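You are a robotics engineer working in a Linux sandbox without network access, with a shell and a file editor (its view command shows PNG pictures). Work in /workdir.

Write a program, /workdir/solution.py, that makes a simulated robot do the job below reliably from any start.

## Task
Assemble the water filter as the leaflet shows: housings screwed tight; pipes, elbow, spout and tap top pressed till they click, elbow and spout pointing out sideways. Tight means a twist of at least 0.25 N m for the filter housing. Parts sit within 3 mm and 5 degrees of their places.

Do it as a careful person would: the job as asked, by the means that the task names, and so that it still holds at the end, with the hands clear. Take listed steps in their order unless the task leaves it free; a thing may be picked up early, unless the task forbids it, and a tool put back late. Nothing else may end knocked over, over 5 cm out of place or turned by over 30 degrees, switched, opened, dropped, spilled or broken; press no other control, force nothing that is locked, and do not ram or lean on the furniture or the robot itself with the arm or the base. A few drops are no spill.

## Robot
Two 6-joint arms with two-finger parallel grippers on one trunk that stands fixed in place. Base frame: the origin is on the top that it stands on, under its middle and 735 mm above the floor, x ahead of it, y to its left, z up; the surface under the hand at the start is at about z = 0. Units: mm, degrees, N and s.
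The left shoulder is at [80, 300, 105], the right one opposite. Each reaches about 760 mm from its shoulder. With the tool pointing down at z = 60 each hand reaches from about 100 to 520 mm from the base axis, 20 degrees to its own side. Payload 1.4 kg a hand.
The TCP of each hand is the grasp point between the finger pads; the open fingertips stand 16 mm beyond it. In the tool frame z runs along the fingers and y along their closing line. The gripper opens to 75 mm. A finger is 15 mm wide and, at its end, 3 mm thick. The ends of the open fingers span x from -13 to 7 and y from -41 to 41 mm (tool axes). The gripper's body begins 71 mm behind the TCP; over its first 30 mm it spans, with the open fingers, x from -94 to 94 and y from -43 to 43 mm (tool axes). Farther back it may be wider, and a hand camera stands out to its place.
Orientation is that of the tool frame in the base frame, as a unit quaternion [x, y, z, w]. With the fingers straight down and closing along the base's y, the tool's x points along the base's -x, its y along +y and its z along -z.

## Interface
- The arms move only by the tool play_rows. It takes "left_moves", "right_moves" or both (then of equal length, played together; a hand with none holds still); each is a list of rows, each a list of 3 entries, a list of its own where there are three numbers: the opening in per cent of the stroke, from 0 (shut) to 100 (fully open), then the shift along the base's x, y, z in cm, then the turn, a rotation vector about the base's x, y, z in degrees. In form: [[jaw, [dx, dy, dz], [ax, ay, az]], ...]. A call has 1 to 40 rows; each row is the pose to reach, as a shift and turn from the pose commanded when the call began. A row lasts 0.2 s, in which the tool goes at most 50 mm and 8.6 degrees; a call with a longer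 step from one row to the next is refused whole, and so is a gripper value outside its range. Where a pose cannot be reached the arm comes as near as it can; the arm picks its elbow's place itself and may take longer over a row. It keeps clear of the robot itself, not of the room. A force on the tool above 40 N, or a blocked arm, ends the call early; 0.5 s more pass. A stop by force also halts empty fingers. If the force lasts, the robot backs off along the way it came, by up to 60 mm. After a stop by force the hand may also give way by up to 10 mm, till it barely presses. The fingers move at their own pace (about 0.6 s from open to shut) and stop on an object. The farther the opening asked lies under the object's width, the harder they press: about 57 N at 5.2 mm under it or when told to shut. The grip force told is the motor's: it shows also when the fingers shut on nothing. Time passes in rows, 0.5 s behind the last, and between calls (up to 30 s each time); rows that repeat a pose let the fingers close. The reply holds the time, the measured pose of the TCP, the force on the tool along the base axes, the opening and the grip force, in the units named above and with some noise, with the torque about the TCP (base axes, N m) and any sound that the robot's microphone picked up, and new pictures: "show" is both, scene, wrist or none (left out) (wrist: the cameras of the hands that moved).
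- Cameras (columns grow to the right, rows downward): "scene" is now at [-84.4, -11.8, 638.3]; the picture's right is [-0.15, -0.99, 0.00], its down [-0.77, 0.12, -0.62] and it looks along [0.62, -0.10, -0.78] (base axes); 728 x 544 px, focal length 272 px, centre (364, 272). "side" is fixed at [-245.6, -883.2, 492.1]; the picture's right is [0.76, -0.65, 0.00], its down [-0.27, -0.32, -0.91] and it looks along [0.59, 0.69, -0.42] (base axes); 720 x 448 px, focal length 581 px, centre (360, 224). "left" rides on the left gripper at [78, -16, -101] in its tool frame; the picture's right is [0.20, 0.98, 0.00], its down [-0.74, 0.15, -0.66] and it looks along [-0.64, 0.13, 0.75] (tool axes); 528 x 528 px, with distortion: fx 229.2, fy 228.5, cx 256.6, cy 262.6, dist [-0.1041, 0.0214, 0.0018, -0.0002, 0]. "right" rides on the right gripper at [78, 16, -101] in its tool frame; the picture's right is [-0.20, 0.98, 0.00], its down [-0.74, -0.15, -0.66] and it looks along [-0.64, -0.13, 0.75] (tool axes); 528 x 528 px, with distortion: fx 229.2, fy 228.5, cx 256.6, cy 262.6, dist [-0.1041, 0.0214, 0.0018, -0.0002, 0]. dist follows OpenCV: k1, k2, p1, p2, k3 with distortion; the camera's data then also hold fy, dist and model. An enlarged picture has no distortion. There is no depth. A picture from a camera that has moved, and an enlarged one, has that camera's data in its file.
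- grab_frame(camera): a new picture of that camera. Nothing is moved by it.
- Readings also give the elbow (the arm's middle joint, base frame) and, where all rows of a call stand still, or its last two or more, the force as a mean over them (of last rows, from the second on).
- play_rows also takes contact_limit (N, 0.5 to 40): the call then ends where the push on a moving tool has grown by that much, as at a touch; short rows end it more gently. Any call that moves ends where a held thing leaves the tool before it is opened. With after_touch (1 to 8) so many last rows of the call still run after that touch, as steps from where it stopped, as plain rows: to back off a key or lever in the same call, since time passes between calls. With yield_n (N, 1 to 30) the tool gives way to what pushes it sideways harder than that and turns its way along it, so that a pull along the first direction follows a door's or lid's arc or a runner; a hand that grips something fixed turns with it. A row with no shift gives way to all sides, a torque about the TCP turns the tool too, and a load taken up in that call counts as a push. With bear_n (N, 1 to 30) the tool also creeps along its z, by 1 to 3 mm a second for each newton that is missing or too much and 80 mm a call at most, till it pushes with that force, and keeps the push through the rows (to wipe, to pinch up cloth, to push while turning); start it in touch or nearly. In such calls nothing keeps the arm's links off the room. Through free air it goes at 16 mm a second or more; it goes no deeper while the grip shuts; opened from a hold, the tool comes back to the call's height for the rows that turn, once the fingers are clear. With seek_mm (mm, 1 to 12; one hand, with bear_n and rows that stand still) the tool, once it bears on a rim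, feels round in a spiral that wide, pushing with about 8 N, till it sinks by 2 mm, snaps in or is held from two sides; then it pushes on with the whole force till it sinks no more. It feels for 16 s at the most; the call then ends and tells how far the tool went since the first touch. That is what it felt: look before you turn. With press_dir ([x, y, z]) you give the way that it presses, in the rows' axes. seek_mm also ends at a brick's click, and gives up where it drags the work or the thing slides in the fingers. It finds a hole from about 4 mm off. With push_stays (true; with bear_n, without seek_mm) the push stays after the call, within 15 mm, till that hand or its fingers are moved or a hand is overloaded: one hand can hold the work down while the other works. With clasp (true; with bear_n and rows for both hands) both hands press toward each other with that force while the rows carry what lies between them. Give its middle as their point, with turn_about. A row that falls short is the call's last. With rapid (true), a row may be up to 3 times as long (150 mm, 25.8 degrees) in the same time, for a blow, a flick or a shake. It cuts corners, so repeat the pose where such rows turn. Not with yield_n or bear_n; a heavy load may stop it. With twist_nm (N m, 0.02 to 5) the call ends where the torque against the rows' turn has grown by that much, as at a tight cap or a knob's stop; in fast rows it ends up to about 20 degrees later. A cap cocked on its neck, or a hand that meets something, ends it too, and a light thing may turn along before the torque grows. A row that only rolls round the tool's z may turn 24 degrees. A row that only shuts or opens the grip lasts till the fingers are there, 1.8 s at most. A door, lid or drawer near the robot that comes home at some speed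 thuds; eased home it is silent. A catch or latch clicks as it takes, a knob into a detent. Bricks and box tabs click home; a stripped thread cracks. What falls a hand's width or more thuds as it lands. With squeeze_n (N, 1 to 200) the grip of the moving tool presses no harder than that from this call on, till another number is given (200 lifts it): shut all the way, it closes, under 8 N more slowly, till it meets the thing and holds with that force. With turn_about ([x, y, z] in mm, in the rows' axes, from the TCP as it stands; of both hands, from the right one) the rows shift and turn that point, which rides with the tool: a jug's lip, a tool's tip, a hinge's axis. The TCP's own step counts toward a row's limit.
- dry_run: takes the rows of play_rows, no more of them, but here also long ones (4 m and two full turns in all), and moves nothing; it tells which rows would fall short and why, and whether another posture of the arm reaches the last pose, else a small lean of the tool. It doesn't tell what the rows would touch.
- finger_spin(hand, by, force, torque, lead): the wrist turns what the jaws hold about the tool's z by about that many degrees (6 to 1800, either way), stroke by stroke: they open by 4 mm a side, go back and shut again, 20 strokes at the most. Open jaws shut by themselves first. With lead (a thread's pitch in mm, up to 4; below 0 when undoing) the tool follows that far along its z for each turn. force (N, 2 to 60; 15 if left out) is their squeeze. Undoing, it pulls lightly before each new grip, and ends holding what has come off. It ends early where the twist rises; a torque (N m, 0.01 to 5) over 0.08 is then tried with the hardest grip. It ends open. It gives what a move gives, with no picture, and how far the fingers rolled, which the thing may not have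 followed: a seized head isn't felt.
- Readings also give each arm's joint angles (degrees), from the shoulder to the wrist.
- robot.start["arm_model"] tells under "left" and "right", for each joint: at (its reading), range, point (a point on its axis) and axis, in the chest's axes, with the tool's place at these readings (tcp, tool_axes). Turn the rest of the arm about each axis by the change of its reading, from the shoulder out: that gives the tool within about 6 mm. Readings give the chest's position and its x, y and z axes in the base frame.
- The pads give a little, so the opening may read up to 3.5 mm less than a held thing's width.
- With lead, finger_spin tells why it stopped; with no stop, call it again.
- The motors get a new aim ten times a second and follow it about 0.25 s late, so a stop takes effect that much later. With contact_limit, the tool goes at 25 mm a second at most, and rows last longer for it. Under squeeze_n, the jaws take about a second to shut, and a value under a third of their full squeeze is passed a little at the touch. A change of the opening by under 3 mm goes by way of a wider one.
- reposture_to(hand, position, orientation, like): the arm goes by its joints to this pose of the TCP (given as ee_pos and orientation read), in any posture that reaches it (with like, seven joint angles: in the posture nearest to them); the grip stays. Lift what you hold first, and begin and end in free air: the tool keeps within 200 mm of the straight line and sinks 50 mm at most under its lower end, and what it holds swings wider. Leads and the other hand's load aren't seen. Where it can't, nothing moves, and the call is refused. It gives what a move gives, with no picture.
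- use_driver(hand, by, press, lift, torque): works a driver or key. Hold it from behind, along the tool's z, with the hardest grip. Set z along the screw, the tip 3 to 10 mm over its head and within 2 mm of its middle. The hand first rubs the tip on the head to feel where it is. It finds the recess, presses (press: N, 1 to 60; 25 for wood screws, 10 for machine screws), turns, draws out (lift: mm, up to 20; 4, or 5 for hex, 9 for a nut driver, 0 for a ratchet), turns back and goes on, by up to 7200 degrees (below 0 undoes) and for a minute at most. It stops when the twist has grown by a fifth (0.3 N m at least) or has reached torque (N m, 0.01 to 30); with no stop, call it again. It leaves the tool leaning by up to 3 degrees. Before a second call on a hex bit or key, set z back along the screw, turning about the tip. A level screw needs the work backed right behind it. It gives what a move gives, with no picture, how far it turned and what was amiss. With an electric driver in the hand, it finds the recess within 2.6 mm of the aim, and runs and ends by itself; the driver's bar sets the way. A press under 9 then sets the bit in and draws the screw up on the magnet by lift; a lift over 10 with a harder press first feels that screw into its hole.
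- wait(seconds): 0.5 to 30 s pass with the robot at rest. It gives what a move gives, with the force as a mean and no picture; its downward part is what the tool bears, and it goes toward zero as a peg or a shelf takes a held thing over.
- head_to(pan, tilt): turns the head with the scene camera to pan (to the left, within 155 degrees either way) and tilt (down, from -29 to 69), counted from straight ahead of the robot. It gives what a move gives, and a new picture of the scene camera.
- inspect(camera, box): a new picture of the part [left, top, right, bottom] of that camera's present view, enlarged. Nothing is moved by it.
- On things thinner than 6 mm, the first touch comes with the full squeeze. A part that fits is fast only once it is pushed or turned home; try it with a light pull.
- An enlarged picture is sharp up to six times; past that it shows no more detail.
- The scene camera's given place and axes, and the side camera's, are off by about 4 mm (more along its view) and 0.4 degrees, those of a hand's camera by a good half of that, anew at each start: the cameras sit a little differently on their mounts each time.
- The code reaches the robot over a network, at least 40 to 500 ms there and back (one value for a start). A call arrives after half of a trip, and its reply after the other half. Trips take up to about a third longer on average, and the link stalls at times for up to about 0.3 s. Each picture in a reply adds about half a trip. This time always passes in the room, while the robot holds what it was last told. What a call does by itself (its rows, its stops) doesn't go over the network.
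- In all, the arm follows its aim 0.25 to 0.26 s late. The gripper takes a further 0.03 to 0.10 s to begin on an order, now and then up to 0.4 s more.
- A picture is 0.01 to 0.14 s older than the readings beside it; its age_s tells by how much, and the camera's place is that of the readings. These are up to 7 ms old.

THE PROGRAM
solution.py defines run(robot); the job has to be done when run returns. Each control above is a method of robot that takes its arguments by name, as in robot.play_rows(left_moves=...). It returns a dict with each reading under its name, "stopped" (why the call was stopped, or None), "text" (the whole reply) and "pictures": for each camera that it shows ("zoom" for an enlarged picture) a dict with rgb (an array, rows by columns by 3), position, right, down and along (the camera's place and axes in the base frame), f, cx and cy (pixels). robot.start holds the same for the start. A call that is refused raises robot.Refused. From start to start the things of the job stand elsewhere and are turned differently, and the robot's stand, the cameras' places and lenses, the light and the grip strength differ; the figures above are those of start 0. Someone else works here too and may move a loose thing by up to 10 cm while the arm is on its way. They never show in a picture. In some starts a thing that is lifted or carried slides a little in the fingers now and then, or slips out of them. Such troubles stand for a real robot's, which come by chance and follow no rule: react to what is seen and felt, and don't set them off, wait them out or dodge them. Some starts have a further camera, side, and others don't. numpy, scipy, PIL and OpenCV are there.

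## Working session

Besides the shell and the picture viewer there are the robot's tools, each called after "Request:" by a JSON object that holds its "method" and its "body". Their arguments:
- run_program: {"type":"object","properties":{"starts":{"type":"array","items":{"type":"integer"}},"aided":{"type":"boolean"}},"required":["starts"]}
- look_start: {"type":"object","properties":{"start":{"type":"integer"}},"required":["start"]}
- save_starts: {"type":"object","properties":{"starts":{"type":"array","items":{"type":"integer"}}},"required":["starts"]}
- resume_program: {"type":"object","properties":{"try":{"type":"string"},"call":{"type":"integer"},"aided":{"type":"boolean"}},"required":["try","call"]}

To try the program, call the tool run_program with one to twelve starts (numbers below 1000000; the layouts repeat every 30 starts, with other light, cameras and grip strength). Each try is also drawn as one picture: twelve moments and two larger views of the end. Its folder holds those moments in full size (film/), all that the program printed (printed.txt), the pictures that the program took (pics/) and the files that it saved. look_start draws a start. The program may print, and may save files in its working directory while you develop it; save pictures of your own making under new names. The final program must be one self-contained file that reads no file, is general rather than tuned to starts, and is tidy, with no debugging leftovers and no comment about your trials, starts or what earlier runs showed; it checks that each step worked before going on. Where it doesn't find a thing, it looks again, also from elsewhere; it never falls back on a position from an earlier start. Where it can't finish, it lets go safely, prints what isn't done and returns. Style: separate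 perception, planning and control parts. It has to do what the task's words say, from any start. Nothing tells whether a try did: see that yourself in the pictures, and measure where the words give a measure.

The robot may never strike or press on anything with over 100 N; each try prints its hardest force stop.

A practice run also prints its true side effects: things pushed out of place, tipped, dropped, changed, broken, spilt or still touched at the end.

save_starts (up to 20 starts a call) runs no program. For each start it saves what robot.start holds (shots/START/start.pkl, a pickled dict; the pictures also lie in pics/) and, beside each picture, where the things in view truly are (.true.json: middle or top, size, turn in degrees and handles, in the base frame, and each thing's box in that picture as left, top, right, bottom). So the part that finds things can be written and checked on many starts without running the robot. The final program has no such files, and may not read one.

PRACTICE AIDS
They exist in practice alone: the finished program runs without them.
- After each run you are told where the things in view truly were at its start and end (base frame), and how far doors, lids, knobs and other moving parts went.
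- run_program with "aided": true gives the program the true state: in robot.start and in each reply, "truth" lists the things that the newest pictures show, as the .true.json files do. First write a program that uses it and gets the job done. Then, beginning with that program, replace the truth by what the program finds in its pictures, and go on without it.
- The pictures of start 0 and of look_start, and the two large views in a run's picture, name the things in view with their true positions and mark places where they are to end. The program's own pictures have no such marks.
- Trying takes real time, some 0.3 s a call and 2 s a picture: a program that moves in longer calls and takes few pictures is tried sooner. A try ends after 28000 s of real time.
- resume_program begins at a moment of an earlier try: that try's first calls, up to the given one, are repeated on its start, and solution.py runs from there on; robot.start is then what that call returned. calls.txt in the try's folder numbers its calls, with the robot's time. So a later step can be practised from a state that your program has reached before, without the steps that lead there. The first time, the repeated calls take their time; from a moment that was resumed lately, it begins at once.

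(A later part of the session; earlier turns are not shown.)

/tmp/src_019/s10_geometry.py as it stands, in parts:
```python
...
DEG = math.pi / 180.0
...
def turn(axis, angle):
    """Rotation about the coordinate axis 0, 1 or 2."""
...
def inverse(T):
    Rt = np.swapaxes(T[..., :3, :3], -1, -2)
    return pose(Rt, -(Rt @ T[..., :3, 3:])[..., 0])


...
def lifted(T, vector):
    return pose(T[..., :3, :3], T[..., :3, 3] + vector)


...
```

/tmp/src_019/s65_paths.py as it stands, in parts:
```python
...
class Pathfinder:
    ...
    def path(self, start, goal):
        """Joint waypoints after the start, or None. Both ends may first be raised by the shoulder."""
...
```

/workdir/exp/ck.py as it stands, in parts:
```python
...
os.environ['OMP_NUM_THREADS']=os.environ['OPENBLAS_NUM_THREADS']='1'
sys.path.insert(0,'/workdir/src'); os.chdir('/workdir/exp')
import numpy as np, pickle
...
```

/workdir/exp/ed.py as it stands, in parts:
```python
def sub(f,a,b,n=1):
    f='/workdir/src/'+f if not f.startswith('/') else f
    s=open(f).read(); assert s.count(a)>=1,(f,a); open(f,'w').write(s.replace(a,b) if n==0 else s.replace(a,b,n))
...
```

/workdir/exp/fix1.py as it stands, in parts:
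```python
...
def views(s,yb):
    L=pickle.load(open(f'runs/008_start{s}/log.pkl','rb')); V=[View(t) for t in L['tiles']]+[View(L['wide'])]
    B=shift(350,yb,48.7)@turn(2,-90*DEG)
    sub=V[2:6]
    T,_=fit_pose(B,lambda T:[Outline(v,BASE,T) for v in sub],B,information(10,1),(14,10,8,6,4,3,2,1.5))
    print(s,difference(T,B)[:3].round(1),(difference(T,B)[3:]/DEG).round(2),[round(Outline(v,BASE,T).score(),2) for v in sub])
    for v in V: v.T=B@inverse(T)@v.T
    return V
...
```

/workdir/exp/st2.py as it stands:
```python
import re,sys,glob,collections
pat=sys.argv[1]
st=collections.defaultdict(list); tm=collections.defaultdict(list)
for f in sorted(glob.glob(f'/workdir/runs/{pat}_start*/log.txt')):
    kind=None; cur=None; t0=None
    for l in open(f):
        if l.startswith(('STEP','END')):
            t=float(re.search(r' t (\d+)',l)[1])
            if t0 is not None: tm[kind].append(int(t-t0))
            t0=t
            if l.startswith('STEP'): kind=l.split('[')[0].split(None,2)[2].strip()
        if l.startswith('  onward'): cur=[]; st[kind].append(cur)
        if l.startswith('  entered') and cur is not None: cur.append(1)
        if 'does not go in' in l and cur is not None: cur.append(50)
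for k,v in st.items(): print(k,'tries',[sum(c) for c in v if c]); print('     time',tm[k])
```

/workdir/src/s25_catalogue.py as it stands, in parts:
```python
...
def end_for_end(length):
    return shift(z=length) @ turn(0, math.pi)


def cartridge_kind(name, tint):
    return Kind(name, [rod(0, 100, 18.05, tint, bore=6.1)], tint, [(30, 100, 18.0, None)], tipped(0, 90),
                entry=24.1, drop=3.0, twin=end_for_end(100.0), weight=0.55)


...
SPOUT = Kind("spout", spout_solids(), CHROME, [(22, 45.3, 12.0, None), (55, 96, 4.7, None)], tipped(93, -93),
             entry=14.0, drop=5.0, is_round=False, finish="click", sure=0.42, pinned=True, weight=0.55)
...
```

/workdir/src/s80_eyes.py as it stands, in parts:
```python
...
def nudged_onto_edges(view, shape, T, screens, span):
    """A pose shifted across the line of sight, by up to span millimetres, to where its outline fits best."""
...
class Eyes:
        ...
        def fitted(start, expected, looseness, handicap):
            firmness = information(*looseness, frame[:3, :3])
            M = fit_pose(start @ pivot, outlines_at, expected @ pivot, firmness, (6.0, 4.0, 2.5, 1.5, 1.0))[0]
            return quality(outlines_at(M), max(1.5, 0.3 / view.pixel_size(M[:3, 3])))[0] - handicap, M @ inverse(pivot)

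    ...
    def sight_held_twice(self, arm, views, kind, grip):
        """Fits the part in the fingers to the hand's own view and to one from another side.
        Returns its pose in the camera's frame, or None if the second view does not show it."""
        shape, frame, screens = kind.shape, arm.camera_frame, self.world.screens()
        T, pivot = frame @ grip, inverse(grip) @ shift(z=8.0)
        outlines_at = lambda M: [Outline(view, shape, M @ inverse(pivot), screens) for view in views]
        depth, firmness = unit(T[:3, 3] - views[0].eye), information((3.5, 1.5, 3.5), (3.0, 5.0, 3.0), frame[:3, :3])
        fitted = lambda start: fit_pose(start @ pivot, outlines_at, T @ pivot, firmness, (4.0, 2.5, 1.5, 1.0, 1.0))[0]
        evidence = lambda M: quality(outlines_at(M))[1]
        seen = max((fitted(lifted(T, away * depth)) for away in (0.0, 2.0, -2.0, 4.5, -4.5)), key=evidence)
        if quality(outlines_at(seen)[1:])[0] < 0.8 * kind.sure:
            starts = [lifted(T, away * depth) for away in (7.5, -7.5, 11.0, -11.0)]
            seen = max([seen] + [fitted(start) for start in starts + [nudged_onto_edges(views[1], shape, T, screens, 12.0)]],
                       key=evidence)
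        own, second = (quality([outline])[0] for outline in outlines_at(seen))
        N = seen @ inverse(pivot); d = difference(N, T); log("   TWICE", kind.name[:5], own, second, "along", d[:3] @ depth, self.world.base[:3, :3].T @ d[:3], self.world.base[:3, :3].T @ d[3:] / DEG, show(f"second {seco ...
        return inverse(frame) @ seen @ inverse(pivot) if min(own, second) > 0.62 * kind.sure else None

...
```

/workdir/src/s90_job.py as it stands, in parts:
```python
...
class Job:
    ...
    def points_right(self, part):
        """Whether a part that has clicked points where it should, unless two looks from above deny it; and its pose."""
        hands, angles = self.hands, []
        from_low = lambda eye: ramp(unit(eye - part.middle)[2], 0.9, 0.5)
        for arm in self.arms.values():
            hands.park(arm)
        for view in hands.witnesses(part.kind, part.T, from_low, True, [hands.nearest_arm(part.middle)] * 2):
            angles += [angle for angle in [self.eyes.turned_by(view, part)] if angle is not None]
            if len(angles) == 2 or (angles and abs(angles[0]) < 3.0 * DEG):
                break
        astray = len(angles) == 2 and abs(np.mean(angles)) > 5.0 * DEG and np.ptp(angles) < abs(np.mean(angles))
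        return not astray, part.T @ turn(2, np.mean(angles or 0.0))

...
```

```bash
cd /workdir; python3 - <<'E'
import sys
sys.path.insert(0,'/workdir/exp')
from ed import *
sub('s80_eyes.py',"""            starts = [lifted(T, away * depth) for away in (7.5, -7.5, 11.0, -11.0)]
            seen = max([seen] + [fitted(start) for start in starts + [nudged_onto_edges(views[1], shape, T, screens, 12.0)]],
                       key=evidence)
""","""            starts = [lifted(T, away * depth) for away in (7.5, -7.5, 11.0, -11.0)]
            starts += [T @ pivot @ turn(axis, angle * DEG) @ inverse(pivot) for axis in range(3) for angle in (7.0, -7.0)]
            starts += [nudged_onto_edges(views[1], shape, T, screens, 12.0)]
            seen = max([seen] + [fitted(start) for start in starts], key=evidence)
""")
sub('s80_eyes.py',"if min(own, second) > 0.62 * kind.sure else None","if min(own, second) > 0.62 * kind.sure and second > 0.3 else None")
sub('s90_job.py',"""        astray = len(angles) == 2 and abs(np.mean(angles)) > 5.0 * DEG and np.ptp(angles) < abs(np.mean(angles))
""","""        allowed = (4.0 if part.kind is SPOUT else 5.0) * DEG
        astray = len(angles) == 2 and abs(np.mean(angles)) > max(allowed, np.ptp(angles))
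""")
sub('s25_catalogue.py',"twin=end_for_end(100.0), weight=0.55)","twin=end_for_end(100.0), weight=0.7)")
E
python3 build.py dev exp/t2.py; python3 exp/lint.py | tail -5; cp -r src /tmp/src_021; grep -n "fingers did not close" -B12 runs/020_start17/log.txt | cut -c1-200 | head -60; df -h /workdir | tail -1; free -m
```

```text
3532 lines
unused local eyes view_from_elsewhere
unused local slack cheapest
never used ['deadline', 'restore', 'run']
unknown attrs ['CDLL', 'LOCK_EX', 'LOCK_NB', 'Refused', 'STEP', 'environ', 'equations', 'flock', 'format_exc', 'grab_frame', 'head_to', 'inspect', 'mallopt', 'play_rows', 'reposture_to', 'truth', 'vertices']
long lines 35
85-  push 3.50 [-0.38 -0.06 16.0] read [5.10 -3.60 0.70] 8.90
86-  push 3.50 [-1.08 -2.26 8.45] read [0.40 -0.80 -0.20] 8.90
87-  down [-0.35 -1.34 6.41]
88-  push 5.00 [-1.04 -1.28 -0.71] read [0.90 0.20 4.80] 8.90
89-  leg right 10.85 final tilt 45 > 45 w 24.00 at [432.3 -414.3 100.1] [call 131 t 293 cpu 48 mem 460]
90-   sight 0.36 chi 1 [-1.21 0.21 -1.18] [0.29 -0.01 -0.07] #57
91-   look prior 0.51 62.87 ((0.45 63.28) (0.45 62.73) (0.51 62.61))
92-   socketed #58
93-   examined spout (1.22) moved [-1.55 1.71 -1.57] 1.58
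94-   glide [0.21 -1.04 1.86] dq [-0.09 -0.00 -0.43 -0.35 0.07 -0.28]
95-   glide [-0.38 -0.29 0.02] dq [-0.06 -0.26 0.45 0.43 0.01 0.23]
96-   gripped 33.40 of 24.00
97: TROUBLE the fingers did not close on the part [call 139 t 314 cpu 50 mem 460]
/dev/vda        252G   11G   72G  13% /
               total        used        free      shared  buff/cache   available
Mem:            3984         423        3432          13         409        3561
Swap:              0           0           0
```

```bash
cd /workdir; (vmstat -t 120 60 > /tmp/vm021.txt 2>&1 &) ; echo ok
```

```text
ok
```

Request:
{"method": "run_program", "body": {"starts": [20,21,22,23,24,25,26,27,28,29,41,47], "aided": false}}

```text
start 20: the program ran to its end; ended at 1832 s after 924 calls; force stops 0; side effects: none; picture: runs/021_start20/film.png
truly, at the start (base frame, mm): filter base middle [350.0, -98.0, 43.0], turned -90.0 degrees; red seal ring middle [270.0, -323.0, 23.0], turned -90.0 degrees; white sediment cartridge middle [223.0, 134.0, 62.0], turned 20.0 degrees; grey top guide middle [406.0, 370.0, 12.0], turned -150.0 degrees; red seal ring middle [270.0, -408.0, 23.0], turned -90.0 degrees; black carbon cartridge middle [290.0, 148.0, 62.0], turned -30.0 degrees; grey top guide middle [253.0, 378.0, 12.0], turned 37.0 degrees; red seal ring middle [270.0, -493.0, 23.0], turned -90.0 degrees; orange resin cartridge middle [252.0, 274.0, 62.0], turned 106.0 degrees; grey top guide middle [173.0, 193.0, 12.0], turned 43.0 degrees; chrome trim ring middle [281.0, -620.0, 6.0], turned 178.0 degrees; filter housing middle [332.0, 392.0, 60.0], turned 170.0 degrees; filter housing middle [528.0, 65.0, 72.0], turned 34.0 degrees; filter housing middle [160.0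, -19.0, 28.0], turned -89.0 degrees; blue link pipe middle [485.0, -129.0, 30.0], turned -62.0 degrees; blue link pipe middle [416.0, -571.0, 12.0], turned -48.0 degrees
truly, at the end (base frame, mm): filter base middle [350.0, -98.0, 43.0], turned -90.0 degrees; red seal ring middle [377.0, 11.0, 49.0], turned -15.0 degrees; white sediment cartridge middle [377.0, 12.0, 97.0], turned -38.0 degrees; red seal ring middle [378.0, -73.0, 49.0], turned -29.0 degrees; black carbon cartridge middle [377.0, -73.0, 97.0], turned -90.0 degrees; grey top guide middle [377.0, -158.0, 149.0], turned -97.0 degrees; red seal ring middle [377.0, -157.0, 49.0], turned -148.0 degrees; orange resin cartridge middle [377.0, -157.0, 97.0], turned -15.0 degrees; grey top guide middle [376.0, 12.0, 149.0], turned -5.0 degrees; chrome trim ring middle [380.0, -233.0, 53.0], turned -58.0 degrees; filter housing middle [377.0, 12.0, 111.0], turned 117.0 degrees; filter housing middle [377.0, -73.0, 111.0], turned 49.0 degrees; filter housing middle [377.0, -158.0, 111.0], turned 125.0 degrees; blue link pipe middle [306.0, -30.0, 65.0], turned 92.0 degrees; blue link pipe middle [306.0, -115.0, 65.0], turned 90.0 degrees; green inlet elbow middle [306.0, 51.0, 66.0], turned -91.0 degrees
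failed [] last 17

start 21: the program ran to its end; ended at 1914 s after 839 calls; force stops 0; side effects: none; picture: runs/021_start21/film.png
truly, at the start (base frame, mm): filter base middle [350.0, -198.0, 43.0], turned -90.0 degrees; red seal ring middle [270.0, -423.0, 23.0], turned -90.0 degrees; white sediment cartridge middle [295.0, 134.0, 62.0], turned -145.0 degrees; grey top guide middle [386.0, 291.0, 12.0], turned -131.0 degrees; red seal ring middle [270.0, -508.0, 23.0], turned -90.0 degrees; black carbon cartridge middle [166.0, -251.0, 18.0], turned -84.0 degrees; grey top guide middle [511.0, 131.0, 24.0], turned -84.0 degrees; red seal ring middle [270.0, -593.0, 23.0], turned -90.0 degrees; orange resin cartridge middle [396.0, 165.0, 62.0], turned -9.0 degrees; grey top guide middle [201.0, -54.0, 16.0], turned -89.0 degrees; chrome trim ring middle [338.0, -643.0, 18.0], turned 15.0 degrees; filter housing middle [516.0, -143.0, 72.0], turned 133.0 degrees; filter housing middle [347.0, 37.0, 72.0], turned -54.0 degrees; filter housing middle [172.0, -125.0, 60.0], turned 101.0 degrees; blue link pipe middle [488.0, -309.0, 30.0], turned -116.0 degrees; blue link pipe middle [365.0, -436.0, 30.0], turned 63.0 degrees
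truly, at the end (base frame, mm): filter base middle [350.0, -199.0, 43.0], turned -90.0 degrees; red seal ring middle [377.0, -89.0, 49.0], turned -165.0 degrees; white sediment cartridge middle [377.0, -88.0, 97.0], turned 128.0 degrees; grey top guide middle [376.0, -88.0, 149.0], turned 134.0 degrees; red seal ring middle [377.0, -175.0, 49.0], turned -150.0 degrees; black carbon cartridge middle [377.0, -174.0, 97.0], turned -47.0 degrees; grey top guide middle [377.0, -174.0, 149.0], turned -114.0 degrees; red seal ring middle [378.0, -259.0, 49.0], turned 0.0 degrees; orange resin cartridge middle [377.0, -258.0, 97.0], turned -113.0 degrees; grey top guide middle [192.0, -228.0, 12.0], turned 61.0 degrees; chrome trim ring middle [380.0, -334.0, 53.0], turned 74.0 degrees; filter housing middle [377.0, -259.0, 111.0], turned 81.0 degrees; filter housing middle [377.0, -174.0, 111.0], turned -106.0 degrees; filter housing middle [377.0, -89.0, 111.0], turned 78.0 degrees; blue link pipe middle [306.0, -216.0, 65.0], turned -90.0 degrees; blue link pipe middle [306.0, -131.0, 65.0], turned 92.0 degrees
failed [8] last 17

start 22: the program ran to its end; ended at 1613 s after 808 calls; force stops 0; side effects: none; picture: runs/021_start22/film.png
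truly, at the start (base frame, mm): filter base middle [350.0, 2.0, 43.0], turned -90.0 degrees; red seal ring middle [270.0, -223.0, 23.0], turned -90.0 degrees; white sediment cartridge middle [469.0, 322.0, 62.0], turned -1.0 degrees; grey top guide middle [194.0, 122.0, 12.0], turned -73.0 degrees; red seal ring middle [270.0, -308.0, 23.0], turned -90.0 degrees; black carbon cartridge middle [157.0, 341.0, 18.0], turned -90.0 degrees; grey top guide middle [300.0, 393.0, 24.0], turned -160.0 degrees; red seal ring middle [270.0, -393.0, 23.0], turned -90.0 degrees; orange resin cartridge middle [375.0, 353.0, 62.0], turned -91.0 degrees; grey top guide middle [165.0, -16.0, 12.0], turned 42.0 degrees; chrome trim ring middle [289.0, -493.0, 6.0], turned -15.0 degrees; filter housing middle [179.0, 511.0, 28.0], turned -137.0 degrees; filter housing middle [517.0, 70.0, 72.0], turned -114.0 degrees; filter housing middle [460.0, 224.0, 72.0], turned -110.0 degrees; blue link pipe middle [438.0, -312.0, 30.0], turned -25.0 degrees; blue link pipe middle [192.0, -219.0, 18.0], turned 50.0 degrees
truly, at the end (base frame, mm): filter base middle [350.0, 4.0, 43.0], turned -90.0 degrees; red seal ring middle [376.0, 113.0, 50.0], turned -30.0 degrees; white sediment cartridge middle [377.0, 113.0, 97.0], turned 1.0 degrees; grey top guide middle [377.0, 29.0, 149.0], turned -103.0 degrees; red seal ring middle [378.0, -55.0, 49.0], turned 0.0 degrees; black carbon cartridge middle [377.0, 29.0, 97.0], turned 165.0 degrees; grey top guide middle [376.0, 113.0, 149.0], turned -152.0 degrees; red seal ring middle [376.0, 28.0, 49.0], turned -15.0 degrees; orange resin cartridge middle [377.0, -57.0, 97.0], turned -135.0 degrees; grey top guide middle [377.0, -57.0,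 149.0], turned 85.0 degrees; chrome trim ring middle [381.0, -132.0, 53.0], turned -90.0 degrees; filter housing middle [377.0, -56.0, 111.0], turned 66.0 degrees; filter housing middle [377.0, 29.0, 111.0], turned -59.0 degrees; filter housing middle [376.0, 114.0, 111.0], turned -130.0 degrees; blue link pipe middle [306.0, -14.0, 65.0], turned 92.0 degrees; blue link pipe middle [306.0, 71.0, 65.0], turned -90.0 degrees
failed [] last 17

start 23: the program ran to its end; ended at 2057 s after 872 calls; force stops 0; side effects: none; picture: runs/021_start23/film.png
truly, at the start (base frame, mm): filter base middle [350.0, 2.0, 43.0], turned -90.0 degrees; red seal ring middle [270.0, -223.0, 23.0], turned -90.0 degrees; white sediment cartridge middle [236.0, 72.0, 62.0], turned -45.0 degrees; grey top guide middle [221.0, 192.0, 24.0], turned 55.0 degrees; red seal ring middle [270.0, -308.0, 23.0], turned -90.0 degrees; black carbon cartridge middle [541.0, 252.0, 62.0], turned -30.0 degrees; grey top guide middle [288.0, 249.0, 23.0], turned 135.0 degrees; red seal ring middle [270.0, -393.0, 23.0], turned -90.0 degrees; orange resin cartridge middle [190.0, 425.0, 50.0], turned 157.0 degrees; grey top guide middle [469.0, 272.0, 24.0], turned 51.0 degrees; chrome trim ring middle [469.0, -41.0, 18.0], turned 169.0 degrees; filter housing middle [484.0, 386.0, 72.0], turned -74.0 degrees; filter housing middle [524.0, 39.0, 72.0], turned 57.0 degrees; filter housing middle [527.0, 170.0, 72.0], turned 22.0 degrees; blue link pipe middle [188.0, -255.0, 18.0], turned -22.0 degrees; blue link pipe middle [483.0, -216.0, 30.0], turned 65.0 degrees
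truly, at the end (base frame, mm): filter base middle [350.0, 2.0, 43.0], turned -90.0 degrees; red seal ring middle [377.0, 112.0, 49.0], turned -31.0 degrees; white sediment cartridge middle [377.0, 112.0, 97.0], turned -150.0 degrees; red seal ring middle [377.0, -58.0, 49.0], turned 15.0 degrees; black carbon cartridge middle [378.0, 27.0, 97.0], turned -59.0 degrees; red seal ring middle [377.0, 28.0, 49.0], turned -30.0 degrees; orange resin cartridge middle [378.0, -57.0, 97.0], turned 123.0 degrees; grey top guide middle [378.0, -57.0, 149.0], turned 17.0 degrees; chrome trim ring middle [381.0, -133.0, 53.0], turned -146.0 degrees; filter housing middle [377.0, 112.0, 111.0], turned -169.0 degrees; filter housing middle [377.0, -58.0, 111.0], turned 21.0 degrees; filter housing middle [377.0, 27.0, 111.0], turned 32.0 degrees; blue link pipe middle [306.0, 70.0, 65.0], turned 91.0 degrees; blue link pipe middle [306.0, -15.0, 65.0], turned 89.0 degrees; green inlet elbow middle [306.0, 152.0, 66.0], turned -89.0 degrees; chrome spout middle [562.0, -483.0, 10.0], turned -80.0 degrees
failed [16] last 17

start 24: the program ran to its end; ended at 1794 s after 808 calls; force stops 0; side effects: none; picture: runs/021_start24/film.png
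truly, at the start (base frame, mm): filter base middle [350.0, 102.0, 43.0], turned -90.0 degrees; red seal ring middle [270.0, -123.0, 23.0], turned -90.0 degrees; white sediment cartridge middle [445.0, 545.0, 62.0], turned -5.0 degrees; grey top guide middle [184.0, 354.0, 12.0], turned -134.0 degrees; red seal ring middle [270.0, -208.0, 23.0], turned -90.0 degrees; black carbon cartridge middle [515.0, 532.0, 62.0], turned 36.0 degrees; grey top guide middle [306.0, 318.0, 24.0], turned -72.0 degrees; red seal ring middle [270.0, -293.0, 23.0], turned -90.0 degrees; orange resin cartridge middle [195.0, 517.0, 50.0], turned 93.0 degrees; grey top guide middle [187.0, 419.0, 12.0], turned 15.0 degrees; chrome trim ring middle [479.0, -5.0, 18.0], turned -126.0 degrees; filter housing middle [529.0, 429.0, 72.0], turned 168.0 degrees; filter housing middle [348.0, 393.0, 72.0], turned -61.0 degrees; filter housing middle [341.0, 637.0, 28.0], turned 176.0 degrees; blue link pipe middle [233.0, 146.0, 30.0], turned -118.0 degrees; blue link pipe middle [350.0, -342.0, 19.0], turned -142.0 degrees
truly, at the end (base frame, mm): filter base middle [350.0, 103.0, 43.0], turned -91.0 degrees; red seal ring middle [378.0, 213.0, 49.0], turned -60.0 degrees; white sediment cartridge middle [378.0, 212.0, 97.0], turned -71.0 degrees; grey top guide middle [376.0, 43.0, 149.0], turned 78.0 degrees; red seal ring middle [378.0, 128.0, 50.0], turned -60.0 degrees; black carbon cartridge middle [377.0, 128.0, 97.0], turned 21.0 degrees; grey top guide middle [377.0, 212.0, 149.0], turned -45.0 degrees; red seal ring middle [375.0, 42.0, 49.0], turned -136.0 degrees; orange resin cartridge middle [376.0, 42.0, 97.0], turned 62.0 degrees; grey top guide middle [376.0, 128.0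, 149.0], turned -13.0 degrees; chrome trim ring middle [379.0, -33.0, 53.0], turned -82.0 degrees; filter housing middle [377.0, 127.0, 111.0], turned 151.0 degrees; filter housing middle [378.0, 212.0, 111.0], turned -130.0 degrees; filter housing middle [376.0, 42.0, 111.0], turned 118.0 degrees; blue link pipe middle [307.0, 171.0, 65.0], turned -90.0 degrees; blue link pipe middle [306.0, 86.0, 65.0], turned 89.0 degrees
failed [] last 17

start 25: the program ran to its end; ended at 1530 s after 728 calls; force stops 0; side effects: none; picture: runs/021_start25/film.png
truly, at the start (base frame, mm): filter base middle [169.0, 13.0, 37.0], turned -82.0 degrees; red seal ring middle [270.0, -223.0, 23.0], turned -90.0 degrees; white sediment cartridge middle [330.0, 132.0, 62.0], turned -130.0 degrees; grey top guide middle [191.0, 304.0, 12.0], turned 21.0 degrees; red seal ring middle [270.0, -308.0, 23.0], turned -90.0 degrees; black carbon cartridge middle [376.0, 391.0, 62.0], turned 117.0 degrees; grey top guide middle [418.0, 496.0, 12.0], turned 125.0 degrees; red seal ring middle [270.0, -393.0, 23.0], turned -90.0 degrees; orange resin cartridge middle [428.0, 157.0, 62.0], turned 179.0 degrees; grey top guide middle [427.0, 328.0, 24.0], turned -108.0 degrees; chrome trim ring middle [163.0, -294.0, 6.0], turned -116.0 degrees; filter housing middle [533.0, 187.0, 72.0], turned -20.0 degrees; filter housing middle [502.0, 336.0, 72.0], turned 98.0 degrees; filter housing middle [532.0, 55.0, 72.0], turned 57.0 degrees; blue link pipe middle [352.0, -321.0, 30.0], turned -17.0 degrees; blue link pipe middle [172.0, -372.0, 18.0], turned -25.0 degrees
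truly, at the end (base frame, mm): filter base middle [173.0, 18.0, 37.0], turned -84.0 degrees; red seal ring middle [205.0, -38.0, 47.0], turned 52.0 degrees; white sediment cartridge middle [183.0, 130.0, 92.0], turned 147.0 degrees; grey top guide middle [178.0, 131.0, 143.0], turned -118.0 degrees; red seal ring middle [186.0, 129.0, 44.0], turned 81.0 degrees; black carbon cartridge middle [192.0, 46.0, 93.0], turned 78.0 degrees; grey top guide middle [196.0, -38.0, 146.0], turned 99.0 degrees; red seal ring middle [195.0, 46.0, 46.0], turned -84.0 degrees; orange resin cartridge middle [201.0, -39.0, 95.0], turned 96.0 degrees; grey top guide middle [187.0, 46.0, 144.0], turned -162.0 degrees; chrome trim ring middle [217.0, -112.0, 52.0], turned -95.0 degrees; filter housing middle [191.0, 46.0, 108.0], turned -65.0 degrees; filter housing middle [182.0, 131.0, 106.0], turned -7.0 degrees; filter housing middle [201.0, -38.0, 109.0], turned 23.0 degrees; blue link pipe middle [120.0, 80.0, 55.0], turned 96.0 degrees; blue link pipe middle [129.0, -4.0, 56.0], turned 97.0 degrees
failed [] last 17

start 26: the program ran to its end; ended at 1790 s after 802 calls; force stops 0; side effects: none; picture: runs/021_start26/film.png
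truly, at the start (base frame, mm): filter base middle [405.0, 180.0, 43.0], turned -89.0 degrees; red seal ring middle [270.0, -23.0, 23.0], turned -90.0 degrees; white sediment cartridge middle [183.0, 593.0, 50.0], turned -124.0 degrees; grey top guide middle [222.0, 464.0, 24.0], turned 64.0 degrees; red seal ring middle [270.0, -108.0, 23.0], turned -90.0 degrees; black carbon cartridge middle [223.0, 518.0, 62.0], turned -87.0 degrees; grey top guide middle [529.0, 365.0, 24.0], turned -40.0 degrees; red seal ring middle [270.0, -193.0, 23.0], turned -90.0 degrees; orange resin cartridge middle [235.0, 343.0, 62.0], turned -46.0 degrees; grey top guide middle [299.0, 673.0, 12.0], turned -150.0 degrees; chrome trim ring middle [143.0, 70.0, 6.0], turned -130.0 degrees; filter housing middle [425.0, 628.0, 72.0], turned 153.0 degrees; filter housing middle [538.0, 525.0, 72.0], turned -166.0 degrees; filter housing middle [402.0, 400.0, 72.0], turned 52.0 degrees; blue link pipe middle [449.0, -199.0, 30.0], turned 165.0 degrees; blue link pipe middle [191.0, -196.0, 18.0], turned -11.0 degrees
truly, at the end (base frame, mm): filter base middle [405.0, 180.0, 43.0], turned -90.0 degrees; red seal ring middle [432.0, 291.0, 49.0], turned -104.0 degrees; white sediment cartridge middle [432.0, 291.0, 97.0], turned -123.0 degrees; grey top guide middle [433.0, 291.0, 149.0], turned 58.0 degrees; red seal ring middle [432.0, 204.0, 50.0], turned -27.0 degrees; black carbon cartridge middle [433.0, 205.0, 97.0], turned -104.0 degrees; grey top guide middle [433.0, 205.0, 149.0], turned -116.0 degrees; red seal ring middle [432.0, 121.0, 49.0], turned -43.0 degrees; orange resin cartridge middle [433.0, 120.0, 97.0], turned -119.0 degrees; grey top guide middle [433.0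, 121.0, 149.0], turned 122.0 degrees; chrome trim ring middle [435.0, 45.0, 53.0], turned 35.0 degrees; filter housing middle [432.0, 205.0, 111.0], turned 105.0 degrees; filter housing middle [432.0, 120.0, 111.0], turned 171.0 degrees; filter housing middle [432.0, 290.0, 111.0], turned -2.0 degrees; blue link pipe middle [361.0, 163.0, 65.0], turned -90.0 degrees; blue link pipe middle [361.0, 248.0, 65.0], turned 90.0 degrees
failed [] last 17

start 27: the program ran to its end; ended at 2124 s after 1056 calls; force stops 0; side effects: none; picture: runs/021_start27/film.png
truly, at the start (base frame, mm): filter base middle [333.0, 175.0, 41.0], turned 168.0 degrees; red seal ring middle [270.0, -123.0, 23.0], turned -90.0 degrees; white sediment cartridge middle [271.0, 578.0, 50.0], turned -119.0 degrees; grey top guide middle [201.0, 556.0, 12.0], turned 15.0 degrees; red seal ring middle [270.0, -208.0, 23.0], turned -90.0 degrees; black carbon cartridge middle [399.0, 617.0, 18.0], turned -5.0 degrees; grey top guide middle [187.0, 454.0, 12.0], turned 149.0 degrees; red seal ring middle [270.0, -293.0, 23.0], turned -90.0 degrees; orange resin cartridge middle [426.0, 375.0, 62.0], turned -92.0 degrees; grey top guide middle [202.0, 386.0, 12.0], turned 89.0 degrees; chrome trim ring middle [386.0, -398.0, 6.0], turned 147.0 degrees; filter housing middle [445.0, 497.0, 72.0], turned -90.0 degrees; filter housing middle [330.0, 406.0, 72.0], turned -13.0 degrees; filter housing middle [468.0, 592.0, 60.0], turned -54.0 degrees; blue link pipe middle [370.0, 18.0, 30.0], turned -4.0 degrees; blue link pipe middle [204.0, -270.0, 18.0], turned 82.0 degrees
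truly, at the end (base frame, mm): filter base middle [329.0, 175.0, 41.0], turned 166.0 degrees; red seal ring middle [429.0, 123.0, 49.0], turned -29.0 degrees; white sediment cartridge middle [429.0, 124.0, 97.0], turned -135.0 degrees; grey top guide middle [262.0, 163.0, 146.0], turned -143.0 degrees; red seal ring middle [346.0, 143.0, 48.0], turned -89.0 degrees; black carbon cartridge middle [347.0, 144.0, 96.0], turned 30.0 degrees; grey top guide middle [345.0, 143.0, 147.0], turned 130.0 degrees; red seal ring middle [264.0, 163.0, 47.0], turned -118.0 degrees; orange resin cartridge middle [264.0, 163.0, 95.0], turned -123.0 degrees; grey top guide middle [428.0, 124.0, 148.0], turned 94.0 degrees; chrome trim ring middle [190.0, 179.0, 50.0], turned 74.0 degrees; filter housing middle [346.0, 143.0, 110.0], turned -123.0 degrees; filter housing middle [428.0, 123.0, 111.0], turned -60.0 degrees; filter housing middle [263.0, 163.0, 109.0], turned -112.0 degrees; blue link pipe middle [405.0, 202.0, 64.0], turned -13.0 degrees; blue link pipe middle [322.0, 222.0, 63.0], turned 166.0 degrees
failed [17] last 17

start 28: the program ran to its end; ended at 2073 s after 945 calls; force stops 0; side effects: none; picture: runs/021_start28/film.png
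truly, at the start (base frame, mm): filter base middle [350.0, -48.0, 43.0], turned -90.0 degrees; red seal ring middle [270.0, -273.0, 23.0], turned -90.0 degrees; white sediment cartridge middle [541.0, 295.0, 62.0], turned 21.0 degrees; grey top guide middle [254.0, 224.0, 24.0], turned -103.0 degrees; red seal ring middle [270.0, -358.0, 23.0], turned -90.0 degrees; black carbon cartridge middle [198.0, 205.0, 50.0], turned 145.0 degrees; grey top guide middle [232.0, -16.0, 24.0], turned -74.0 degrees; red seal ring middle [270.0, -443.0, 23.0], turned -90.0 degrees; orange resin cartridge middle [314.0, 420.0, 50.0], turned 40.0 degrees; grey top guide middle [230.0, -111.0, 24.0], turned -146.0 degrees; chrome trim ring middle [370.0, -503.0, 16.0], turned -58.0 degrees; filter housing middle [470.0, 378.0, 72.0], turned 83.0 degrees; filter housing middle [487.0, 5.0, 72.0], turned 137.0 degrees; filter housing middle [476.0, 144.0, 72.0], turned 26.0 degrees; blue link pipe middle [231.0, -511.0, 18.0], turned 2.0 degrees; blue link pipe middle [441.0, -542.0, 18.0], turned 38.0 degrees
truly, at the end (base frame, mm): filter base middle [350.0, -47.0, 43.0], turned -90.0 degrees; red seal ring middle [377.0, -22.0, 49.0], turned -15.0 degrees; white sediment cartridge middle [376.0, 63.0, 97.0], turned -25.0 degrees; grey top guide middle [377.0, -22.0, 149.0], turned -149.0 degrees; red seal ring middle [377.0, -107.0, 49.0], turned -165.0 degrees; black carbon cartridge middle [378.0, -22.0, 97.0], turned 88.0 degrees; grey top guide middle [376.0, 63.0, 149.0], turned -118.0 degrees; red seal ring middle [376.0, 62.0, 49.0], turned -45.0 degrees; orange resin cartridge middle [377.0, -107.0, 97.0], turned -5.0 degrees; grey top guide middle [376.0, -107.0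, 149.0], turned -11.0 degrees; chrome trim ring middle [381.0, -182.0, 53.0], turned 147.0 degrees; filter housing middle [377.0, 63.0, 111.0], turned 31.0 degrees; filter housing middle [377.0, -107.0, 111.0], turned 86.0 degrees; filter housing middle [377.0, -22.0, 111.0], turned 34.0 degrees; blue link pipe middle [306.0, 20.0, 65.0], turned 91.0 degrees; blue link pipe middle [306.0, -65.0, 65.0], turned 90.0 degrees
failed [16] last 17

start 29: the program ran to its end; ended at 1978 s after 915 calls; force stops 0; side effects: none; picture: runs/021_start29/film.png
truly, at the start (base frame, mm): filter base middle [350.0, -98.0, 43.0], turned -90.0 degrees; red seal ring middle [270.0, -323.0, 23.0], turned -90.0 degrees; white sediment cartridge middle [189.0, -82.0, 50.0], turned 143.0 degrees; grey top guide middle [191.0, 177.0, 12.0], turned -54.0 degrees; red seal ring middle [270.0, -408.0, 23.0], turned -90.0 degrees; black carbon cartridge middle [499.0, 37.0, 62.0], turned -114.0 degrees; grey top guide middle [200.0, 242.0, 12.0], turned 51.0 degrees; red seal ring middle [270.0, -493.0, 23.0], turned -90.0 degrees; orange resin cartridge middle [331.0, 102.0, 62.0], turned 12.0 degrees; grey top guide middle [469.0, 234.0, 24.0], turned -72.0 degrees; chrome trim ring middle [485.0, -432.0, 18.0], turned 81.0 degrees; filter housing middle [480.0, 350.0, 72.0], turned 44.0 degrees; filter housing middle [237.0, 413.0, 28.0], turned 3.0 degrees; filter housing middle [113.0, 7.0, 28.0], turned -87.0 degrees; blue link pipe middle [210.0, -168.0, 18.0], turned 75.0 degrees; blue link pipe middle [181.0, -439.0, 18.0], turned 173.0 degrees
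truly, at the end (base frame, mm): filter base middle [350.0, -97.0, 43.0], turned -90.0 degrees; red seal ring middle [377.0, 13.0, 49.0], turned 135.0 degrees; white sediment cartridge middle [376.0, 13.0, 97.0], turned 172.0 degrees; grey top guide middle [376.0, 14.0, 149.0], turned -99.0 degrees; red seal ring middle [378.0, -156.0, 49.0], turned 15.0 degrees; black carbon cartridge middle [377.0, -71.0, 97.0], turned -156.0 degrees; grey top guide middle [376.0, -71.0, 149.0], turned -22.0 degrees; red seal ring middle [376.0, -72.0, 50.0], turned -105.0 degrees; orange resin cartridge middle [377.0, -157.0, 97.0], turned -81.0 degrees; grey top guide middle [377.0, -157.0, 149.0], turned -129.0 degrees; chrome trim ring middle [381.0, -232.0, 53.0], turned 167.0 degrees; filter housing middle [376.0, 14.0, 111.0], turned -5.0 degrees; filter housing middle [377.0, -71.0, 111.0], turned -164.0 degrees; filter housing middle [378.0, -156.0, 111.0], turned 163.0 degrees; blue link pipe middle [306.0, -115.0, 65.0], turned 92.0 degrees; blue link pipe middle [306.0, -30.0, 65.0], turned -90.0 degrees
failed [] last 17

start 41: the program ran to its end; ended at 2044 s after 884 calls; force stops 0; side effects: none; picture: runs/021_start41/film.png
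truly, at the start (base frame, mm): filter base middle [350.0, 2.0, 43.0], turned -90.0 degrees; red seal ring middle [270.0, -223.0, 23.0], turned -90.0 degrees; white sediment cartridge middle [462.0, 76.0, 62.0], turned -17.0 degrees; grey top guide middle [508.0, 277.0, 24.0], turned -167.0 degrees; red seal ring middle [270.0, -308.0, 23.0], turned -90.0 degrees; black carbon cartridge middle [394.0, 241.0, 62.0], turned -78.0 degrees; grey top guide middle [221.0, 416.0, 24.0], turned -23.0 degrees; red seal ring middle [270.0, -393.0, 23.0], turned -90.0 degrees; orange resin cartridge middle [169.0, 140.0, 18.0], turned 92.0 degrees; grey top guide middle [243.0, 250.0, 24.0], turned 76.0 degrees; chrome trim ring middle [458.0, 7.0, 18.0], turned -5.0 degrees; filter housing middle [182.0, 348.0, 60.0], turned -164.0 degrees; filter housing middle [370.0, 388.0, 72.0], turned -95.0 degrees; filter housing middle [529.0, 87.0, 72.0], turned -171.0 degrees; blue link pipe middle [191.0, -87.0, 18.0], turned -36.0 degrees; blue link pipe middle [201.0, -287.0, 18.0], turned -77.0 degrees
truly, at the end (base frame, mm): filter base middle [350.0, 2.0, 43.0], turned -90.0 degrees; red seal ring middle [376.0, 26.0, 49.0], turned 135.0 degrees; white sediment cartridge middle [377.0, 112.0, 97.0], turned -91.0 degrees; red seal ring middle [377.0, -59.0, 49.0], turned -135.0 degrees; black carbon cartridge middle [377.0, 27.0, 97.0], turned -122.0 degrees; grey top guide middle [377.0, 27.0, 149.0], turned -40.0 degrees; red seal ring middle [376.0, 113.0, 49.0], turned -30.0 degrees; orange resin cartridge middle [377.0, -58.0, 97.0], turned 45.0 degrees; grey top guide middle [377.0, 112.0, 149.0], turned 48.0 degrees; chrome trim ring middle [380.0, -133.0, 53.0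], turned -5.0 degrees; filter housing middle [377.0, -58.0, 111.0], turned 57.0 degrees; filter housing middle [377.0, 112.0, 111.0], turned -162.0 degrees; filter housing middle [377.0, 27.0, 111.0], turned -124.0 degrees; blue link pipe middle [306.0, 70.0, 65.0], turned -92.0 degrees; blue link pipe middle [306.0, -15.0, 65.0], turned 92.0 degrees; green inlet elbow middle [306.0, 152.0, 66.0], turned -89.0 degrees
failed [] last 17

start 47: the program ran to its end; ended at 2199 s after 1095 calls; force stops 0; side effects: none; picture: runs/021_start47/film.png
truly, at the start (base frame, mm): filter base middle [263.0, -126.0, 40.0], turned -176.0 degrees; red seal ring middle [270.0, -423.0, 23.0], turned -90.0 degrees; white sediment cartridge middle [198.0, 246.0, 50.0], turned -153.0 degrees; grey top guide middle [380.0, 264.0, 11.0], turned -52.0 degrees; red seal ring middle [270.0, -508.0, 23.0], turned -90.0 degrees; black carbon cartridge middle [409.0, 69.0, 62.0], turned 57.0 degrees; grey top guide middle [508.0, 133.0, 24.0], turned -161.0 degrees; red seal ring middle [270.0, -593.0, 23.0], turned -90.0 degrees; orange resin cartridge middle [184.0, 62.0, 50.0], turned 112.0 degrees; grey top guide middle [170.0, 145.0, 12.0], turned -172.0 degrees; chrome trim ring middle [142.0, -397.0, 6.0], turned 42.0 degrees; filter housing middle [397.0, 176.0, 72.0], turned 17.0 degrees; filter housing middle [541.0, 213.0, 72.0], turned -19.0 degrees; filter housing middle [539.0, 62.0, 72.0], turned -62.0 degrees; blue link pipe middle [417.0, -683.0, 18.0], turned -140.0 degrees; blue link pipe middle [180.0, -256.0, 18.0], turned 104.0 degrees
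truly, at the end (base frame, mm): filter base middle [257.0, -119.0, 40.0], turned 176.0 degrees; red seal ring middle [364.0, -154.0, 49.0], turned 176.0 degrees; white sediment cartridge middle [364.0, -153.0, 97.0], turned -139.0 degrees; red seal ring middle [280.0, -147.0, 48.0], turned -169.0 degrees; black carbon cartridge middle [279.0, -147.0, 95.0], turned -18.0 degrees; grey top guide middle [278.0, -147.0, 147.0], turned 92.0 degrees; red seal ring middle [196.0, -142.0, 46.0], turned -170.0 degrees; orange resin cartridge middle [195.0, -142.0, 94.0], turned 94.0 degrees; chrome trim ring middle [120.0, -140.0, 48.0], turned 158.0 degrees; filter housing middle [364.0, -153.0, 111.0], turned -67.0 degrees; filter housing middle [194.0, -142.0, 108.0], turned -97.0 degrees; filter housing middle [279.0, -147.0, 110.0], turned -42.0 degrees; blue link pipe middle [327.0, -79.0, 64.0], turned 178.0 degrees; blue link pipe middle [242.0, -74.0, 62.0], turned -2.0 degrees; green inlet elbow middle [408.0, -85.0, 67.0], turned 177.0 degrees; chrome spout middle [91.0, -137.0, 130.0], turned 175.0 degrees
failed [] last 17
```

```bash
cd /workdir; cat /tmp/vm021.txt | awk '{print $1,$4,$13,$14,$15,$19}' | head -60 | tr '\n' ';'; echo; for s in 20 21 22 23 24 25 26 27 28 29 41 47; do echo "== $s"; grep -E "TROUBLE|FAILED|LOST|TURNED|Traceback" runs/021_start$s/log.txt | sed -E 's/\[call [0-9]+ t ([0-9]+).*/t\1/' | cut -c1-110 | awk '{printf "%s |", $0}'; echo; done
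```

```text
procs -----io----    ;r free us sy id UTC;3 3525076 12 2 86 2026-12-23;2 2991420 2 1 97 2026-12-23;3 1795788 93 5 0 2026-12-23;1 2399028 56 5 39 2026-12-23;2 2298996 37 8 54 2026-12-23;1 2232548 29 5 66 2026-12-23;0 2209684 26 6 68 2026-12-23;1 2133628 22 5 71 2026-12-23;0 2137724 25 5 70 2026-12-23;1 2226928 20 4 76 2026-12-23;0 2289960 18 3 79 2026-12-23;0 2466440 8 2 90 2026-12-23;0 2497640 12 2 86 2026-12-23;1 2557484 7 2 91 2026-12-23;0 2572756 8 2 88 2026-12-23;0 2589484 4 2 93 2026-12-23;0 2609500 5 2 91 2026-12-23;1 2608484 8 2 89 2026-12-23;0 2669196 5 1 94 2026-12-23;0 2618492 7 2 91 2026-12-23;0 2557160 10 3 87 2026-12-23;procs -----io----    ;r free us sy id UTC;1 2490752 23 6 71 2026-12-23;3 2411416 32 9 59 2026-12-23;3 2315764 38 9 53 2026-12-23;0 2208424 31 7 61 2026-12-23;0 2179620 35 7 58 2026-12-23;0 2220752 31 5 63 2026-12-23;0 2207448 29 4 67 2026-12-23;0 2293516 19 3 78 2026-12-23;0 2340688 23 3 74 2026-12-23;0 2558412 24 3 73 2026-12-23;0 2808416 22 3 73 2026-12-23;0 2905648 15 2 84 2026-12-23;0 3209784 13 2 85 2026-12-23;0 3301540 1 1 98 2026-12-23;1 2595316 5 1 92 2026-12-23;
== 20
 TROUBLE the left arm fell short of a pose t450 | TROUBLE the left arm fell short of a pose t480 | TROUBLE there is no free way for the right arm t1115 |  TURNED elbow 0.67 0.87 0.72 -1.54 #206 | TROUBLE the trim ring is not where it was t1462 |  TURNED spout 0.31 0.98 -0.81 -2.87 #232 |  TURNED spout 0.25 1.00 0.17 1.49 #233 |  TURNED spout 0.22 1.00 -0.12 -1.95 #234 | TROUBLE the tap top does not go in t1765 |
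== 21
FAILED 8 |  TURNED elbow 0.64 0.88 0.52 0.04 #180 |  TURNED spout 0.40 0.97 -0.31 -1.49 #216 |
== 22
 TROUBLE the elbow has come loose again t1327 |  TURNED elbow 0.70 0.87 1.25 -0.96 #179 | TROUBLE the trim ring does not sit in its place t1456 |  TURNED spout 0.53 0.98 -0.29 -1.32 #218 |
== 23
  TURNED elbow 0.70 0.87 1.19 -0.08 #169 | TROUBLE there is no way to bring the spout to its place t1505 | TROUBLE there is no way to bring the spout to its place t1537 |FAILED 16 |
== 24
 TROUBLE the left arm fell short of a pose t1142 | TROUBLE the link pipe has come loose again t1322 |  TURNED elbow 0.68 0.86 1.14 -5.68 #196 |  TURNED elbow 0.50 0.92 0.68 -4.13 #197 |  TURNED spout 0.60 0.98 0.51 -0.04 #229 |
== 25
  TURNED elbow 0.59 0.95 0.26 -0.69 #178 |  TURNED spout 0.53 1.00 0.05 -0.01 #197 | TROUBLE there is no free way for the right arm t1470 |
== 26
 TROUBLE the white sediment cartridge does not come to stand over its place t303 | TROUBLE the white sediment cartridge does not come to stand over its place t331 |  TURNED elbow 0.75 0.85 0.16 6.25 #186 |  TURNED elbow 0.59 0.96 -1.24 6.97 #187 | TROUBLE the elbow does not sit in its place t1504 |  TURNED elbow 0.74 0.84 0.96 -1.96 #204 |  TURNED spout 0.58 0.98 1.16 3.66 #222 |  TURNED spout 0.46 1.00 -0.24 -2.16 #223 |
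== 27
 TROUBLE the left arm fell short of a pose t57 | TROUBLE the elbow is not where it was t1322 | TROUBLE the left arm fell short of a pose t1408 |  TURNED elbow 0.71 1.00 -0.36 -1.44 #206 | TROUBLE the spout does not go in t1626 | TROUBLE the spout does not go in t1735 |  TURNED spout 0.55 0.99 1.09 -1.38 #278 |FAILED 17 |
== 28
 TROUBLE the elbow has come loose again t1405 |  TURNED elbow 0.64 0.88 0.68 -1.18 #205 | TROUBLE the spout is not where it was t1522 |FAILED 16 |
== 29
 TROUBLE the housing does not come to stand over its place t1446 | TROUBLE the housing does not come to stand over its place t1470 |  TURNED elbow 0.66 0.87 0.47 -0.37 #241 |  TURNED spout 0.47 0.98 -0.06 -0.64 #259 |
== 41
 TROUBLE the place for the housing is not to be seen t1138 | TROUBLE the place for the housing is not to be seen t1178 |  TURNED elbow 0.67 0.87 1.18 -0.32 #214 | TROUBLE there is no free way for the right arm t1805 | TROUBLE there is no free way for the right arm t1831 | TROUBLE there is no free way for the right arm t1860 |  TURNED spout 0.52 0.98 0.03 0.82 #270 |
== 47
 TROUBLE the left arm was stopped: stopped in row 8 (left hand): the arm was blocked (forearm on something out | TROUBLE the place for the white sediment cartridge is not to be seen t335 | TROUBLE the fingers met something on their way t560 | TROUBLE there is no free way for the right arm t1361 |  TURNED elbow 0.73 0.86 0.69 0.19 #210 | TROUBLE there is no free way for the right arm t1669 | TROUBLE there is no free way for the right arm t1776 | TROUBLE the spout has moved in the fingers t1796 |  LOST spout 0.00 | TROUBLE the spout has slipped out of the fingers t1843 | TROUBLE the spout is not to be seen in the fingers t1886 | TROUBLE the base is not to be seen t1897 | TROUBLE the spout has moved in the fingers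 t1910 | TROUBLE the spout is not to be seen in the fingers t1965 | TROUBLE the right arm fell short of a pose t2000 | TROUBLE there is no way to bring the spout to its place t2066 |  TURNED spout 0.59 1.00 0.38 -0.40 #353 |
```

```bash
cd /workdir; python3 exp/st2.py 021 | cut -c1-220
```

```text
seal ring tries [1, 1, 1, 1, 3, 1, 1, 1, 2, 1, 1, 1, 1, 1, 1, 1, 1, 3, 1, 1, 1, 1, 2, 2, 1, 1, 1, 1, 1, 1, 1, 2, 2, 2, 2, 2]
     time [30, 33, 32, 39, 87, 34, 30, 32, 55, 33, 43, 43, 48, 39, 45, 43, 41, 73, 51, 44, 44, 71, 59, 53, 38, 32, 37, 40, 30, 29, 43, 53, 61, 54, 50, 51]
white sediment cartridge tries [1, 1, 1, 1, 1, 1, 1, 1, 1, 1, 1, 1]
     time [40, 39, 33, 48, 41, 46, 122, 40, 34, 42, 42, 58]
black carbon cartridge tries [1, 1, 1, 1, 1, 1, 1, 1, 1, 1, 1, 1]
     time [35, 37, 34, 35, 38, 30, 36, 36, 30, 33, 37, 38]
orange resin cartridge tries [1, 1, 1, 1, 1, 2, 1, 1, 1, 1, 1, 1]
     time [38, 35, 33, 41, 39, 51, 37, 31, 33, 29, 49, 33]
top guide tries [2, 1, 1, 2, 2, 1, 1, 1, 1, 1, 1, 1, 1, 1, 2, 1, 1, 2, 1, 1, 2, 1, 1, 2, 1, 1, 2, 2, 2, 2, 1, 1, 2, 1, 1]
     time [56, 37, 94, 110, 60, 308, 31, 27, 77, 32, 33, 35, 28, 31, 37, 61, 34, 102, 58, 33, 35, 51, 32, 36, 43, 26, 43, 47, 62, 55, 64, 36, 34, 59, 43, 124]
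housing tries [1, 1, 2, 1, 1, 1, 1, 1, 1, 1, 1, 1, 1, 1, 1, 1, 1, 1, 1, 1, 1, 1, 1, 1, 1, 1, 1, 1, 1, 1, 1, 1, 1, 1, 1, 1]
     time [186, 193, 219, 196, 213, 197, 198, 190, 223, 233, 211, 235, 190, 204, 264, 178, 174, 190, 224, 217, 225, 206, 205, 193, 203, 193, 204, 182, 238, 601, 213, 225, 379, 202, 194, 204]
link pipe tries [1, 1, 2, 1, 1, 4, 1, 1, 1, 3, 1, 1, 1, 2, 1, 2, 1, 1, 1, 1, 2, 1, 1, 1, 2, 1]
     time [88, 148, 36, 33, 86, 44, 46, 35, 104, 135, 39, 43, 43, 78, 31, 37, 36, 29, 65, 37, 41, 51, 83, 51]
elbow tries [1, 1, 2, 1, 1, 1, 6, 1, 2, 1, 1, 1, 1, 1, 1, 5, 1, 1, 1, 1, 1, 4, 1, 1, 1]
     time [101, 103, 180, 216, 199, 125, 180, 307, 143, 43, 157, 142]
trim ring tries [1, 1, 1, 1, 1, 1, 1, 1, 1, 1, 1, 1, 1]
     time [65, 36, 122, 42, 37, 30, 47, 45, 35, 33, 43, 167]
spout tries [1, 1, 1, 1, 1, 1, 1, 1, 1, 1, 1, 57, 57, 1, 1, 1, 1, 1, 1, 1]
     time [106, 167, 57, 529, 142, 67, 100, 267, 531, 67, 234, 416]
tap top tries [57, 1, 1, 1, 1, 1, 2, 3, 1, 1, 1, 2]
     time [209, 48, 47, 41, 46, 75, 83, 327, 34, 38, 46, 77]
```

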